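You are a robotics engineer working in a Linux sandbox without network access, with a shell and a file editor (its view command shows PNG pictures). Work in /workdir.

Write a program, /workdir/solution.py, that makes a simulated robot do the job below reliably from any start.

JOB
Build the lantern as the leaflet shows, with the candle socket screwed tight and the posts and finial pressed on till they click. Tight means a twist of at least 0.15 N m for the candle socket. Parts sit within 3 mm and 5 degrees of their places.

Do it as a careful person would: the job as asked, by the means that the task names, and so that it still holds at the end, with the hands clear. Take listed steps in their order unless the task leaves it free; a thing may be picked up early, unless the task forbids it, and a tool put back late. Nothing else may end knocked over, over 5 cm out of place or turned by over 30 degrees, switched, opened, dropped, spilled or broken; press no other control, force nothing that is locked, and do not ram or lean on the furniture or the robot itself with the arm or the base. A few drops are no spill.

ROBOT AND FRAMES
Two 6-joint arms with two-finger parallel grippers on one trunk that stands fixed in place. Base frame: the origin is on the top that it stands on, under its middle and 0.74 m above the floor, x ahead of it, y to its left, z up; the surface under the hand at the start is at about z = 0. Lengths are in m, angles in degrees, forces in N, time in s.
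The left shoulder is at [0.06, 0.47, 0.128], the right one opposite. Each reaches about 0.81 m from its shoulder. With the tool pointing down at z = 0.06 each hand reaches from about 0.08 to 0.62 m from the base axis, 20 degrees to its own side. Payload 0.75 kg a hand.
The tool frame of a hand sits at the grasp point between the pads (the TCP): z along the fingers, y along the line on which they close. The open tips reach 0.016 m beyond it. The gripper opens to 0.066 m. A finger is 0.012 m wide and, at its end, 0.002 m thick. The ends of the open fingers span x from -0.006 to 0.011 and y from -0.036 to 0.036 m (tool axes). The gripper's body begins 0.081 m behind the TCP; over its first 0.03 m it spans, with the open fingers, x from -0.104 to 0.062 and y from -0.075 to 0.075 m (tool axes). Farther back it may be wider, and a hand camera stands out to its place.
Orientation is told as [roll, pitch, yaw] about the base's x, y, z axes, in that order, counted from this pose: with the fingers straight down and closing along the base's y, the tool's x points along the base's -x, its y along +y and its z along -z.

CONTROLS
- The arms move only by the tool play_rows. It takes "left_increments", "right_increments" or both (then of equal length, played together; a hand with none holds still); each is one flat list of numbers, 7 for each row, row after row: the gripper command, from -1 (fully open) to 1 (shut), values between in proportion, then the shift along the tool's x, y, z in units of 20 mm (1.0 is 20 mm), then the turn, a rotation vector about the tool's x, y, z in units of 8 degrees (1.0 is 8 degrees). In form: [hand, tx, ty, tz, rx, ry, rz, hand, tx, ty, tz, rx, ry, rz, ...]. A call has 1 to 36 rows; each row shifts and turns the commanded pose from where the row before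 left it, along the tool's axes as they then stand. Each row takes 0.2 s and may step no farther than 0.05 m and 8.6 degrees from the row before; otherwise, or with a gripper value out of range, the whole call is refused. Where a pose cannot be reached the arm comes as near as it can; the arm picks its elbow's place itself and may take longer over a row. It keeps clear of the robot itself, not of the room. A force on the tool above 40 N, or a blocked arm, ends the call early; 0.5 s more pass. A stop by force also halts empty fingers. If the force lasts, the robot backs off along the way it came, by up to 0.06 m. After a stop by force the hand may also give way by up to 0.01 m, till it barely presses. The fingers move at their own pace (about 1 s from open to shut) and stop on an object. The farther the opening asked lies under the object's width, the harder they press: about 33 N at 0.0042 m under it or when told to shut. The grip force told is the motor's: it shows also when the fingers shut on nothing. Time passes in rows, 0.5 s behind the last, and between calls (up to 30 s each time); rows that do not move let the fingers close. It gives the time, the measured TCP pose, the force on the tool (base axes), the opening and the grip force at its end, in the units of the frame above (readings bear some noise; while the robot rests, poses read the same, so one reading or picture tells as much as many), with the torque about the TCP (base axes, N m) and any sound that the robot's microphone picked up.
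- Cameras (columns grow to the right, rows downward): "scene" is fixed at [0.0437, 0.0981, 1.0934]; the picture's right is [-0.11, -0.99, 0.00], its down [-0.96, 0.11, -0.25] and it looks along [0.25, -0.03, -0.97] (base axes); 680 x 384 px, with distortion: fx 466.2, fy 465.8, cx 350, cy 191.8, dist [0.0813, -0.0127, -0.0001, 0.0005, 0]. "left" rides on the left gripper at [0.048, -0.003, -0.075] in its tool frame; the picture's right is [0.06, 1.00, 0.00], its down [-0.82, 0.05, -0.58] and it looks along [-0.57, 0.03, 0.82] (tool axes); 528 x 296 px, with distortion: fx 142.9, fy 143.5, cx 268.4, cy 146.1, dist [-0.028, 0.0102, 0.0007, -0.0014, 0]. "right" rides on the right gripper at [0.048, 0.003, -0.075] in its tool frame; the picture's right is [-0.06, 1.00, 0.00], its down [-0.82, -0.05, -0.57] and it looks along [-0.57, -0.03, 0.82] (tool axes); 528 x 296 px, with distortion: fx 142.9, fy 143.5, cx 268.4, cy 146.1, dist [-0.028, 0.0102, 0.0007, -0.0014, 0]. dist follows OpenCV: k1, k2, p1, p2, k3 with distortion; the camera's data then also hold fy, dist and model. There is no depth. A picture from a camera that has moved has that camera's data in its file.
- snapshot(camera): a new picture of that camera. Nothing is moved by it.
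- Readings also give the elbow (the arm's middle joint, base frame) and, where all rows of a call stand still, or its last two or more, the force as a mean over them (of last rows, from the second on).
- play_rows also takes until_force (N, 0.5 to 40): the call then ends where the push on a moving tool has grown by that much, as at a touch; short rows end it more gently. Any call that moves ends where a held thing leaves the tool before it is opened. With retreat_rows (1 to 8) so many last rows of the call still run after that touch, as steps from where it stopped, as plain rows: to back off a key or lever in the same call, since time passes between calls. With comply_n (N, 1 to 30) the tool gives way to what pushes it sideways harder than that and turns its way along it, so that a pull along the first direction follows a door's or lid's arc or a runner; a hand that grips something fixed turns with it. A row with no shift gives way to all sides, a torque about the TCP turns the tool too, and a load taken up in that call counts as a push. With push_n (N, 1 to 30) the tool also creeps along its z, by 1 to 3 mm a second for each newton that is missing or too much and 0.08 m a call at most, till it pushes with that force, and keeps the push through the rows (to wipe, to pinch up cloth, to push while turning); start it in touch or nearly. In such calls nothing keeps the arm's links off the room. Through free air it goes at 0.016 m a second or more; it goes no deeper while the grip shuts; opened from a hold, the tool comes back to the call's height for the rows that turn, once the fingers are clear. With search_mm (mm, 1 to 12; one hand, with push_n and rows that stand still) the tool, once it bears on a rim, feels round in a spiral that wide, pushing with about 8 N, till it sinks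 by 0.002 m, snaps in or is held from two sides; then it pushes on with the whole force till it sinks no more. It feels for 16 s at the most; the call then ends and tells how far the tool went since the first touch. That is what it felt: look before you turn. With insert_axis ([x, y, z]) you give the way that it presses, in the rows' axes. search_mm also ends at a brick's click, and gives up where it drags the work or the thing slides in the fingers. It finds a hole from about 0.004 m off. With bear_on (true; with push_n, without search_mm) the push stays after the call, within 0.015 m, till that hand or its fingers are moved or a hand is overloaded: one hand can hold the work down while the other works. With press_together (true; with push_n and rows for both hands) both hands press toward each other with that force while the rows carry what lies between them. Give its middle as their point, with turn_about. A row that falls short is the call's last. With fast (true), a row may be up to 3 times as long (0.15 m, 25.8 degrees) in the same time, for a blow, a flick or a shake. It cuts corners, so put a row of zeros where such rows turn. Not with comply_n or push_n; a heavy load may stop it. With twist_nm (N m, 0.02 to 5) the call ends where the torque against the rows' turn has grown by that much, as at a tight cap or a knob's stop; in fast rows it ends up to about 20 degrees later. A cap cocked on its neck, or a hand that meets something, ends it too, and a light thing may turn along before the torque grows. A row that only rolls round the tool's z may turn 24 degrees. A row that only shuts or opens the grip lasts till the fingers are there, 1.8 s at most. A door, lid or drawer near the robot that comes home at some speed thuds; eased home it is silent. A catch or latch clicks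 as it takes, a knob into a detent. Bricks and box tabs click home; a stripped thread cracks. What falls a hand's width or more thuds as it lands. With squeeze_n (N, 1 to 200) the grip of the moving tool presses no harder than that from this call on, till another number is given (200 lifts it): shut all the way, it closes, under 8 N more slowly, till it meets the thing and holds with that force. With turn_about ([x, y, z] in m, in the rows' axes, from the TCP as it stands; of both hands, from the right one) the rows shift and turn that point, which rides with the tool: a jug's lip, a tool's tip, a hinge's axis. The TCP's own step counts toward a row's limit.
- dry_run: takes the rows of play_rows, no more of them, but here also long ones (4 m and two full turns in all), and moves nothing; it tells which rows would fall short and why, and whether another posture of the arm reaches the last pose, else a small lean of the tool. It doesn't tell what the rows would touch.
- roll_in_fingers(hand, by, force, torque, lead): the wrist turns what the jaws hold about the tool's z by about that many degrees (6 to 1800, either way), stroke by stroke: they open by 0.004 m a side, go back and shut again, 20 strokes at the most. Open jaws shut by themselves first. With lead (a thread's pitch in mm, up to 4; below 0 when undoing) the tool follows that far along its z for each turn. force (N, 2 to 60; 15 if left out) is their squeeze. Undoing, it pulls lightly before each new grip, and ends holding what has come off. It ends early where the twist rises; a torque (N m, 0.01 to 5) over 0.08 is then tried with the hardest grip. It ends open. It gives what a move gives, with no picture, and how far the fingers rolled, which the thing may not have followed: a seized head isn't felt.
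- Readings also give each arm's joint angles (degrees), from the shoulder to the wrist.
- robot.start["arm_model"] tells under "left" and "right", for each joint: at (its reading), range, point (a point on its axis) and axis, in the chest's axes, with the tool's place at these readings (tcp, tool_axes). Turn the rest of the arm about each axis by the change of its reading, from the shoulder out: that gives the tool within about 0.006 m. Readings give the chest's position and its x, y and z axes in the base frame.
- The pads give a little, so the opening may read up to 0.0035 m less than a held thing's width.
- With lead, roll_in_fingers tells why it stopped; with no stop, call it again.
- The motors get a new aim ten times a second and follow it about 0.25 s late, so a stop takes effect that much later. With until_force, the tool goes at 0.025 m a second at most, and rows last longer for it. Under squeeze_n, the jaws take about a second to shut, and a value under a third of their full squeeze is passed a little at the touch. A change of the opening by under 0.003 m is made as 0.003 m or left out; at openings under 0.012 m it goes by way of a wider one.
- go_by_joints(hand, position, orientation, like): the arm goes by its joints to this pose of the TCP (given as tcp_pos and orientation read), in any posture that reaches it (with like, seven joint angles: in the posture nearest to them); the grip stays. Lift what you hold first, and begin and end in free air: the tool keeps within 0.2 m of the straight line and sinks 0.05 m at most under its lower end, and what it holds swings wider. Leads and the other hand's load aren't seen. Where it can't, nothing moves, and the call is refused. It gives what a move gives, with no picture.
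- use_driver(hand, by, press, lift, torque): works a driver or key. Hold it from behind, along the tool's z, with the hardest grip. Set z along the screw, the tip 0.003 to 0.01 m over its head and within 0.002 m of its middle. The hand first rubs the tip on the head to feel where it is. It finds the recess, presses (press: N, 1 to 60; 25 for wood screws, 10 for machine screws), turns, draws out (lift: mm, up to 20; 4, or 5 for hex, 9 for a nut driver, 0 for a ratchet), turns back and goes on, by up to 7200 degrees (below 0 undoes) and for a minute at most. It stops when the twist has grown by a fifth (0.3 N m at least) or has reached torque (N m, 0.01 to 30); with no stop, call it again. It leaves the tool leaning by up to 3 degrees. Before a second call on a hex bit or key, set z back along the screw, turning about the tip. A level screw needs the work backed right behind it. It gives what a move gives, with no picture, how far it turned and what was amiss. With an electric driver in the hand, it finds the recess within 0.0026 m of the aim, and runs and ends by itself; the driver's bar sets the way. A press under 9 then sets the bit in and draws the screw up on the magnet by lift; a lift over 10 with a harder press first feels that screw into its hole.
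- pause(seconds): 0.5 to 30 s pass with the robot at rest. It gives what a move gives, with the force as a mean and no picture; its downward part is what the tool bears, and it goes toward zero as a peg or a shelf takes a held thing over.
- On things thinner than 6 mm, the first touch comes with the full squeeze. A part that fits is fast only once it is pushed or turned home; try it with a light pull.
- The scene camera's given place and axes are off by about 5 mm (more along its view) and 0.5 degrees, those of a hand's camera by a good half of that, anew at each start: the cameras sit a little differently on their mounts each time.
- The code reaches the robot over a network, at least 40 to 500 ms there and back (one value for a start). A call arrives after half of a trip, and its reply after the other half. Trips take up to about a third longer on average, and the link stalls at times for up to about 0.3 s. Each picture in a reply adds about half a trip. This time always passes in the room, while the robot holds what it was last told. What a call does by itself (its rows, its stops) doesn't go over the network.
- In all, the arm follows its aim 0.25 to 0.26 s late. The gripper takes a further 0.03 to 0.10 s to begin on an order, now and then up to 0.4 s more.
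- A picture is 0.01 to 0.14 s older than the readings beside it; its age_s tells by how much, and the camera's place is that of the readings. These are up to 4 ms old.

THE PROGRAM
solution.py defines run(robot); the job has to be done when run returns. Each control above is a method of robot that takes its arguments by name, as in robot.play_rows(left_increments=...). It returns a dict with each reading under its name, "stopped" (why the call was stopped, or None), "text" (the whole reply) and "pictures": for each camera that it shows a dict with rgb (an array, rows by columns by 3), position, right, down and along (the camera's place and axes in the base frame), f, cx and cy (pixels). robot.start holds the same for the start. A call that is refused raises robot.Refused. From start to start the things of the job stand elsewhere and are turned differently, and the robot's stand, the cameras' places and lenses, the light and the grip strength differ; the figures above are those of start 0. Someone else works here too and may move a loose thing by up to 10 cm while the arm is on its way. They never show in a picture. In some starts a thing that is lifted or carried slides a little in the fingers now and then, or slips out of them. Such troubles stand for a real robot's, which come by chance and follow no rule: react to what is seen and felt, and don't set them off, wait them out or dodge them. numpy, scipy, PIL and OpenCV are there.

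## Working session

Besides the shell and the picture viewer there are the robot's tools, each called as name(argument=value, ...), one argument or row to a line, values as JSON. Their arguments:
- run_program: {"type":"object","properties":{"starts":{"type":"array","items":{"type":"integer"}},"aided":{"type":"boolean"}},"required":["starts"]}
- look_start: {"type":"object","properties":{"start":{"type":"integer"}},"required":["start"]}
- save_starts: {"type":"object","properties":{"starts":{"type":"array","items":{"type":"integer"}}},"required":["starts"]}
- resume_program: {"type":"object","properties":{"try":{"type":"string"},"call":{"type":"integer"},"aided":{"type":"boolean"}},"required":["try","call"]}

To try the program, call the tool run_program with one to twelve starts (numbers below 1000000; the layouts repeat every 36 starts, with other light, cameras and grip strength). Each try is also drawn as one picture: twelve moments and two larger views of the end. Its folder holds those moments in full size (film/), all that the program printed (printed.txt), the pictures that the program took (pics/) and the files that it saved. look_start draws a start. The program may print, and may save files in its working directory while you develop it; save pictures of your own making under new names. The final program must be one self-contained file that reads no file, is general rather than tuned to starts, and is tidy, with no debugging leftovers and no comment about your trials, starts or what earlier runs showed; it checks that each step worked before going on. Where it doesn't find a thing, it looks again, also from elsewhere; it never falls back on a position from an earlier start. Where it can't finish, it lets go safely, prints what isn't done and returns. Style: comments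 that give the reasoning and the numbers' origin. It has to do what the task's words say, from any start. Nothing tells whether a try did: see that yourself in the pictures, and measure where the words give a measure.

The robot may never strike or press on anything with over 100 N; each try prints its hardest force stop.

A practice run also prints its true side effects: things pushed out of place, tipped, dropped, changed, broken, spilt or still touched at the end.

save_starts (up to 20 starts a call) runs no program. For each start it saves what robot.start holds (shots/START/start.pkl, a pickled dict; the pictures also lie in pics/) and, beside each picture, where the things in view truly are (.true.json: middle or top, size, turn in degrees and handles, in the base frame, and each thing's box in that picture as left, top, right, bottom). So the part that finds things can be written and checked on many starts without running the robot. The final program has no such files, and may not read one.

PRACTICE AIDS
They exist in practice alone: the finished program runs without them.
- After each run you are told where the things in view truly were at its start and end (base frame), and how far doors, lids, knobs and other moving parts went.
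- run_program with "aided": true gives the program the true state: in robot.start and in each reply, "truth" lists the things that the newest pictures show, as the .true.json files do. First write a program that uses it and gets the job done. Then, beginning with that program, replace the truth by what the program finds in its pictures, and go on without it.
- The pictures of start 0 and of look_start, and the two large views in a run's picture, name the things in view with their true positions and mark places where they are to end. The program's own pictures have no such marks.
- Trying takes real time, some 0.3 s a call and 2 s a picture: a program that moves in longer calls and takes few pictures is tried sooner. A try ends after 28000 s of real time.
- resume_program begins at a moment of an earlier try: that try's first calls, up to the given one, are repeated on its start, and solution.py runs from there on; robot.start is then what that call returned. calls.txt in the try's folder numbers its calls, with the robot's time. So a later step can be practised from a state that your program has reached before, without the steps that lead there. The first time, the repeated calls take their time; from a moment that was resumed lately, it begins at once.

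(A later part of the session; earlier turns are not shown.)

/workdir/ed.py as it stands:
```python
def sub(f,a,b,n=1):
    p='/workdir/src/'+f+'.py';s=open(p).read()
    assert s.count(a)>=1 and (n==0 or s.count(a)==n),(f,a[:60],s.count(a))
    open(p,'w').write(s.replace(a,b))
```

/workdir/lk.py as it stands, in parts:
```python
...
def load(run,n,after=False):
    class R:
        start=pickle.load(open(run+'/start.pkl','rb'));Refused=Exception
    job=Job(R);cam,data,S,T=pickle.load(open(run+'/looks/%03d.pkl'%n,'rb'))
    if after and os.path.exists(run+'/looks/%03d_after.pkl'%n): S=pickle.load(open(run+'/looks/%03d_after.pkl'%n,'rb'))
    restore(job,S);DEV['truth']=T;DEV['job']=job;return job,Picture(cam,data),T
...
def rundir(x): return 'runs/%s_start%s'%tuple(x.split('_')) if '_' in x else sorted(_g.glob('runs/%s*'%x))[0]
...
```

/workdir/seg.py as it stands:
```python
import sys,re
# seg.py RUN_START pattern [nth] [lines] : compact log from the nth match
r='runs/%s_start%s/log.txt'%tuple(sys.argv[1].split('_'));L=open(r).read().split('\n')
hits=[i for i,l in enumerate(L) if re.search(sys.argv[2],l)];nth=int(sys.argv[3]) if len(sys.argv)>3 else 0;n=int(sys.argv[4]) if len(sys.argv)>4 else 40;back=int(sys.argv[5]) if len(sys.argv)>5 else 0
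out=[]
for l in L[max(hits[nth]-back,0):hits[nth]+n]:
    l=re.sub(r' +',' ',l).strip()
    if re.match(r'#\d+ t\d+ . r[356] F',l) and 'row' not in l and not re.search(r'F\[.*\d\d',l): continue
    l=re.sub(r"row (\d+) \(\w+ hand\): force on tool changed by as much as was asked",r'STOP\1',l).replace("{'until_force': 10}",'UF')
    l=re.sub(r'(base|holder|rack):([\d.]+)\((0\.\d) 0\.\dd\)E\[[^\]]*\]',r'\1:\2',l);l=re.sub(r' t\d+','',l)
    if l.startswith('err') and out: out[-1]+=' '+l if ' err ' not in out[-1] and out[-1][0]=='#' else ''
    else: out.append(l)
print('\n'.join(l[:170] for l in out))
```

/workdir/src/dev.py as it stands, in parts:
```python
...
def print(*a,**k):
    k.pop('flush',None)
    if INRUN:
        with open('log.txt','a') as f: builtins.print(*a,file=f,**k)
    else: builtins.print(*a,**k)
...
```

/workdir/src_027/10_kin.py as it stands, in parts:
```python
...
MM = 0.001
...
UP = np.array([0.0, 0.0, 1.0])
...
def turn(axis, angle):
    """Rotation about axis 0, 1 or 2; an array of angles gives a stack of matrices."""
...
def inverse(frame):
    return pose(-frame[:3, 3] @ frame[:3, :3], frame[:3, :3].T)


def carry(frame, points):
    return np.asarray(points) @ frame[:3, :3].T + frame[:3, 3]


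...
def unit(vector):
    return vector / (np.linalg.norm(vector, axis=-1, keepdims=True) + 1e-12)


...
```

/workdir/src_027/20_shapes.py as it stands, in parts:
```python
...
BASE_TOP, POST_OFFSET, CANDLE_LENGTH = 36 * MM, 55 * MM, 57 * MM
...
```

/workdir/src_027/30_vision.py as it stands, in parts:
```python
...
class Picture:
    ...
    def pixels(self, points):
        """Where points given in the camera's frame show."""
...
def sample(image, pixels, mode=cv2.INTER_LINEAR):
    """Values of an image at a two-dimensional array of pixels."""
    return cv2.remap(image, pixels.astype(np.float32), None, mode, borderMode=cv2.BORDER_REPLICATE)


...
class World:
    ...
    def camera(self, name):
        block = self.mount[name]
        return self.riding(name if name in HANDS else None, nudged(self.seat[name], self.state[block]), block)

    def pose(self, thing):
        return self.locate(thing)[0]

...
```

View /workdir/v/a.png

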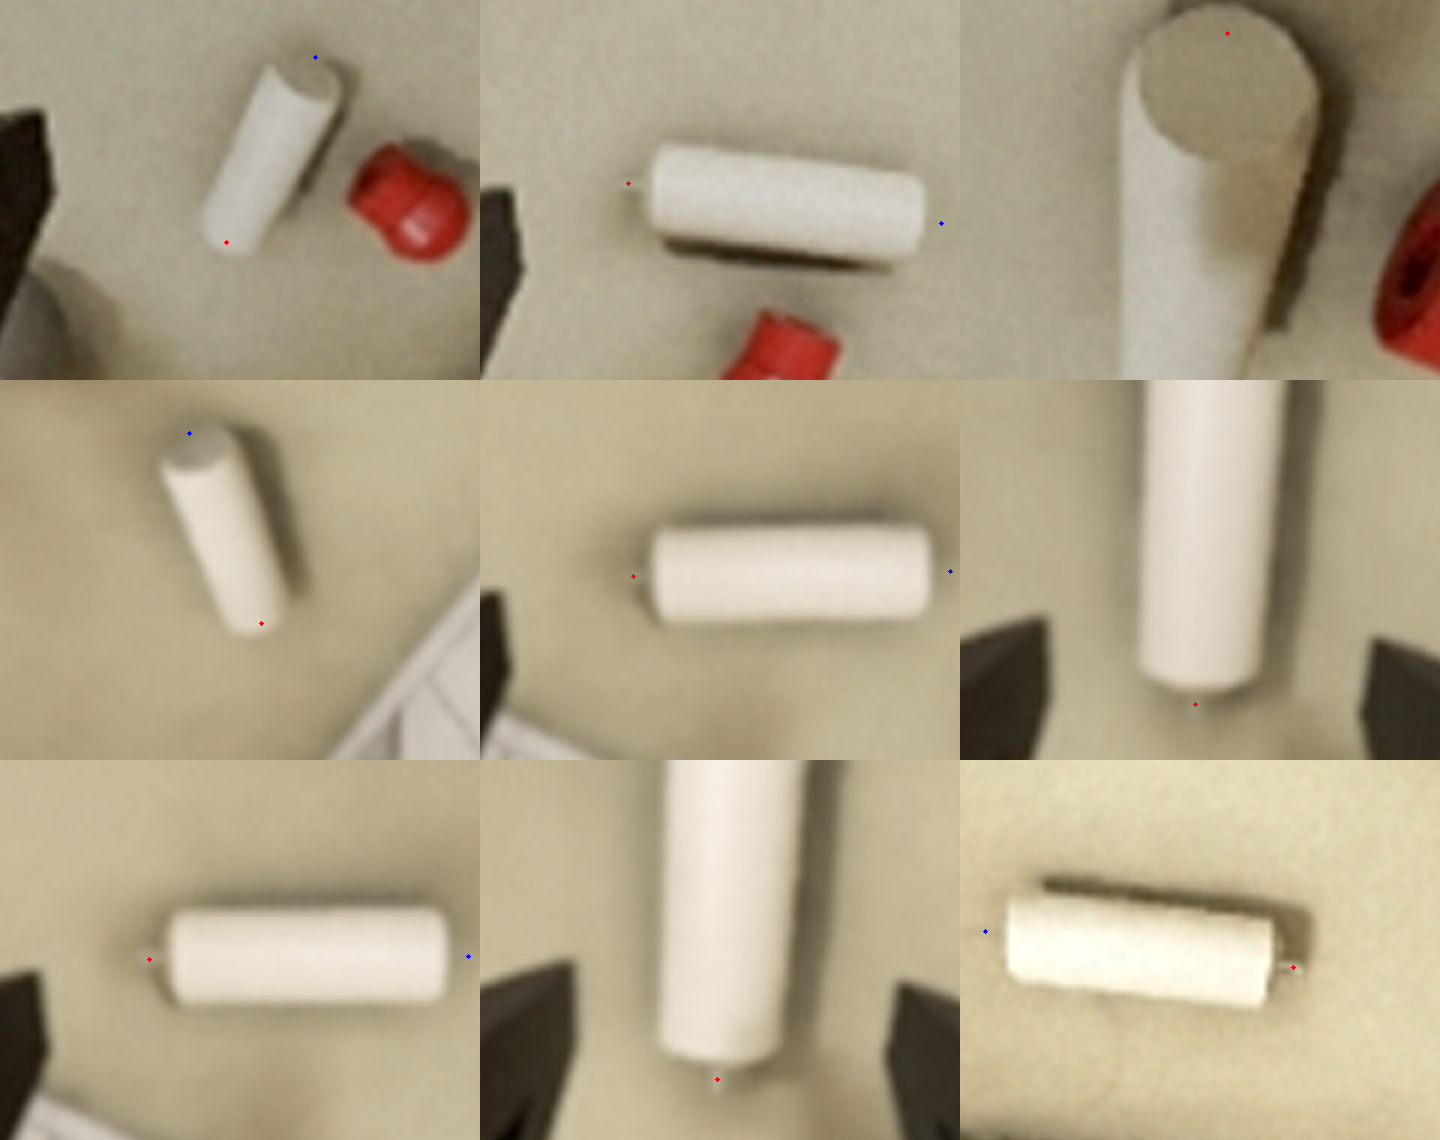

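```bash
cd /workdir; export OMP_NUM_THREADS=1 OPENBLAS_NUM_THREADS=1; cat > t2.py <<'EOF'
from lk import *
for run,n in (('027_2008',43),('027_2008',44),('027_2003',44),('027_2003',45),('027_2003',47),('027_2003',51),('027_2003',52),('027_2003',54),('026_1003',67)):
    job,pic,T=load(rundir(run),n,True);w=job.world;candle=job.candle;picture=pic;hand=pic.camera
    aside=unit(np.cross(UP, candle.local[:3, 2]));o=[]
    for frame in [candle.local, candle.local @ pose(CANDLE_LENGTH * UP, turn(0, np.pi))]:
        line = carry(frame, np.outer(CANDLE_LENGTH + np.arange(2,11) * MM, UP))
        points = line + np.arange(-5, 6)[:, None, None] * MM * aside
        px=picture.pixels(carry(inverse(w.camera(hand)[0]), points));bright = sample(picture.rgb.mean(axis=2), px)
        o.append((bright[3:-3] - np.maximum(bright[:-6], bright[6:])).max(0).round().astype(int))
    print(run,n,*o)
EOF
python3 t2.py
```

```text
027_2008 43 [ 4  6 11 12  7  4  4  1 -3] [ 6  8  1  1  0 -1  1  3  3]
027_2008 44 [ 4  6 10 11  7  5  5  3 -2] [10  7  2  1  1  2  2  1  1]
027_2003 44 [ 3 -1  8 14 14 12  8  2 -1] [ 0 -7 -8 -7 -6 -5 -5 -6 -5]
027_2003 45 [ 4 -2  5 13 12 11  7  1 -2] [-1 -8 -8 -7 -5 -4 -4 -5 -5]
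027_2003 47 [ 5  8 11  6  8  9  8  5  2] [ 3 -1 -2 -4 -5 -5 -3 -3 -5]
027_2003 51 [ 2  3 10 21 26 22 19 15  5] [-3 -3 -1 -3 -3 -2 -2 -2 -4]
027_2003 52 [-1  5 16 21 21 19 16 12  3] [ 2 -1 -4 -4 -4 -4 -4 -5 -6]
027_2003 54 [ 6  8  8 16 20 21 20 11 -1] [ 6 -5 -4 -4 -1 -2 -2 -3 -5]
026_1003 67 [ 19   4   6   2   2  -1   5   0 -11] [-12  -5  -2   0   0  -1  -1  -4  -4]
```

```bash
cd /workdir; export OMP_NUM_THREADS=1 OPENBLAS_NUM_THREADS=1
python3 - <<'EOF'
from ed import sub
sub('60_find','''        2 to 4 mm past that end, the middle line is brighter than the lines 4 mm to both sides of it."""''','''        4 to 7 mm past that end, the middle line is brighter than the lines 3 mm to both sides of it."""''')
sub('60_find','''np.array([2, 3, 4]) * MM, UP))
            points = line + np.arange(-6, 7)[:, None, None] * MM * aside''','''np.arange(4, 8) * MM, UP))
            points = line + np.arange(-5, 6)[:, None, None] * MM * aside''')
sub('60_find','''(bright[4:-4] - np.maximum(bright[:-8], bright[8:])).max())''','''(bright[3:-3] - np.maximum(bright[:-6], bright[6:])).max(axis=0).mean())''')
sub('60_find','''        print("RIDGES", ridges)
''','')
EOF
python3 seg.py 027_2002 'INJECT post' 0 60 0 | grep -v "^#\|err \[" | cut -c1-170 | head -24; python3 seg.py 027_2002 'search post 4 scene k111' 0 40 6 | cut -c1-170
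python3 lk.py 027_2002 50,111,027_2004:70,027_2004:71 - 0 b
```

```text
INJECT post 4 mid
a move was cut short: the held thing left the tool (injected)
TROUBLE a move was cut short: the held thing left the tool (injected)
FIND post 4
search post 4 left k48 0 m0.00 err -1 1s
search post 4 left k48 0 m0.00 err -1 2s
look48 l base:0.94 rack:0.91(0.0 0.0d) holder:0.72 post4:0.14(0.0 0.0d)E[-3.0 0.5 -66.0] finial:0.95(4.7 3.7d)E[-0.8 1.3 0.4]
search post 4 left k49 0 m0.00 err -1 1s
search post 4 left k49 0 m0.00 err -1 2s
look49 l base:0.79 rack:0.66(0.1 0.1d) holder:0.86 frame:0.65(0.1 0.1d)E[2.4 2.7 -0.3] roof:0.97(0.4 0.2d)E[1.4 0.9 -0.0] post4:0.05(0.0 0.0d)E[-2.9 0.6 -66.0] finial:0.9
search post 4 scene k50 0 m0.00 err -1 3s
search post 4 scene k50 0 m0.00 err -1 1s
search post 4 scene k51 0 m0.00 err -1 10s
search post 4 scene k51 0 m0.00 err -1 1s
look52 l
search post 4 left k53 0 m0.00 err -1 5s
search post 4 left k53 0 m0.00 err -1 0s
look54 l base:0.91 rack:0.71(0.4 0.0d) holder:0.79 roof:0.85(0.1 0.6d)E[1.5 0.7 -0.0]
search post 4 left k55 0 m0.00 err -1 5s
search post 4 left k55 0 m0.00 err -1 2s
look56 l
search post 4 left k57 0 m0.00 err -1 5s
search post 4 left k57 0 m0.00 err -1 0s
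look58 l base:0.94 holder:0.84
look109 l base:0.88 holder:0.86 post4:0.06(0.0 0.0d)E[-6.0 89.5 0.0] finial:0.94(0.1 0.5d)E[-1.0 0.7 0.4]
#251 l r16 F[-4 6 -2] w65.7
search post 4 left k110 0 m0.00 err -1 2s
search post 4 left k110 0 m0.00 err -1 2s
look110 l base:0.89 holder:0.83 post4:0.04(0.0 0.0d)E[-5.9 89.5 0.0]
#253 l r14 F[ 1 -2 -5] w65.7
search post 4 scene k111 0.2800136968425955 m0.35 err 1 3s
search post 4 scene k111 0 m0.00 err -1 1s
#255 l r17 F[2 0 4] w65.7
search post 4 left k112 0 m0.00 err -1 1s
search post 4 left k112 0 m0.00 err -1 2s
look112 l base:0.98 rack:0.87(0.4 0.5d) holder:0.91 post4:0.77(0.7 0.0d)E[-0.2 0.1 -0.1] finial:0.86(0.4 0.1d)E[-0.4 1.1 0.4]
TAKE post 4 left lean 20 cost 10.0
#258 l r3 F[1 0 3] w34.7
#259 l r24 F[ 2 -2 2] w34.7
#260 l r13 F[1 0 3] w34.7 err [0.0 -0.5 0.5]mm [0.2 0.0 -0.5]d
search post 4 left k114 0 m0.00 err -1 2s
search post 4 left k114 0 m0.00 err -1 3s
look114 l base:0.96 post4:0.62(0.4 0.1d)E[0.0 0.5 -0.2]
#262 l r8 UF F[0 0 3] w34.7 err [-0.2 -1.1 -1.1]mm [-0.0 0.1 -0.5]d
short -1.1
look115 l post4:0.72(0.1 0.0d)E[-0.1 0.5 -0.2]
#264 l r3 {'squeeze_n': 200} F[ 0 -1 4] w22.1
#265 l r12 F[ 0 -1 -5] w22.1 err [0.3 -0.6 -0.4]mm [-0.4 -0.1 -0.3]d
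SET post 4 on base lean -70
#267 l r36 F[ 2 -10 0] w22.1
#268 l r12 F[ 0 -2 3] w22.1 err [0.9 1.3 -0.1]mm [0.1 -0.4 -0.4]d
#269 r r21 F[ -7 -10 -3] w66.0
look117 rl base:0.99 post4:0.94(0.8 0.1d)E[-0.3 0.2 -1.2]
astray 19.5 [2.3 1.0 19.3]mm [0.0 -0.6 -0.4]d
#272 l r5 F[ 0 -1 2] w22.1
look119 rl base:0.84 post4:0.86(0.5 0.0d)E[0.6 -0.0 -0.4]
astray 1.4 [0.9 0.8 1.1]mm [-0.0 -0.4 0.2]d
#275 l r5 F[-1 -2 2] w22.1
#276 l r9 UF F[-1 0 8] w22.1 err [-0.0 -0.5 2.7]mm [-0.2 -0.0 0.1]d
short 2.7
#277 l r6 F[-1 0 14] w22.1
#278 l r6 F[-3 1 20] w22.1 {'heard': 'snap'}
#279 l r6 F[ 0 -1 -1] w22.1
#280 l r3 F[ 0 -2 -1] w35.0
```

View /workdir/v/a.png

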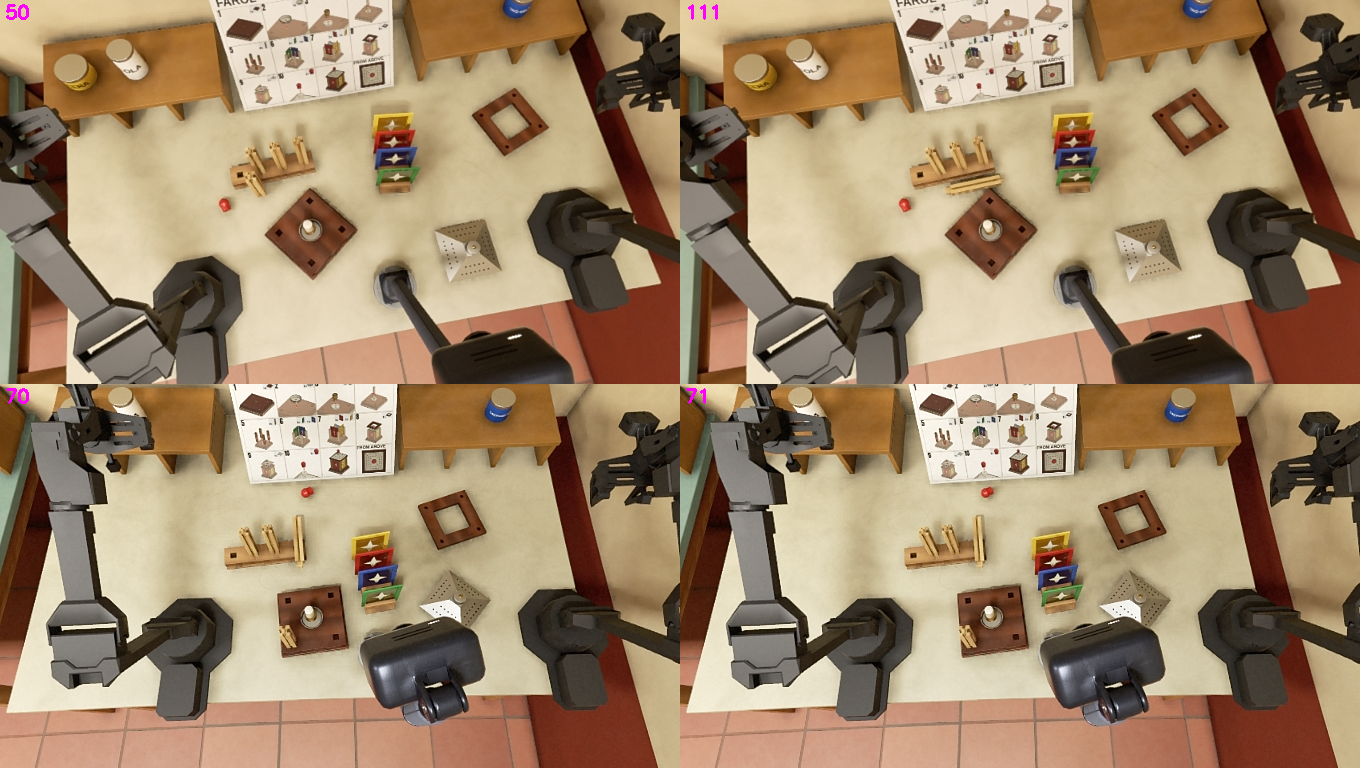

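```bash
cd /workdir && ls && wc -l src/*.py
```

```text
__pycache__
build.py
cal1.pkl
cal1.py
cal2.py
cal3.py
cal4.py
cs.py
dev_env.py
diag.py
e1.py
e2.py
e3.py
e4.py
ed.py
ends.py
f1.txt
f2.txt
fd.py
feas.py
fitdims.py
geo0.py
hs.py
jt.py
jtest.py
lg.py
lib0.py
lk.py
mock.py
mont.py
nt.sh
own.py
pal.py
pb.py
pb2.py
pb3.py
pics
pz.py
reach.py
rect.py
rg.py
rp.py
runs
rv.py
sc.py
sd.py
seg.py
shots
solution.py
src
src_021
src_022
src_023
src_024
src_025
src_026
src_027
src_ctx6
start0
t1.py
t10.py
t11.py
t12.py
t13.py
t14.py
t15.py
t16.py
t17.py
t18.py
t19.py
t2.py
t20.py
t21.py
t22.py
t23.py
t24.py
t25.py
t3.py
t4.py
t5.py
t6.py
t7.py
t8.py
t9.py
tf.py
tf2.py
tf3.py
tf4.py
tr.py
up.py
v
vis0.py
vv.pkl
zb.py
   197 src/10_kin.py
   307 src/20_shapes.py
   531 src/30_vision.py
   336 src/40_motion.py
   199 src/50_plan.py
   343 src/60_find.py
   504 src/70_job.py
   170 src/dev.py
   109 src/exp.py
    19 src/hyst.py
    26 src/probe.py
    18 src/wide.py
  2759 total
```

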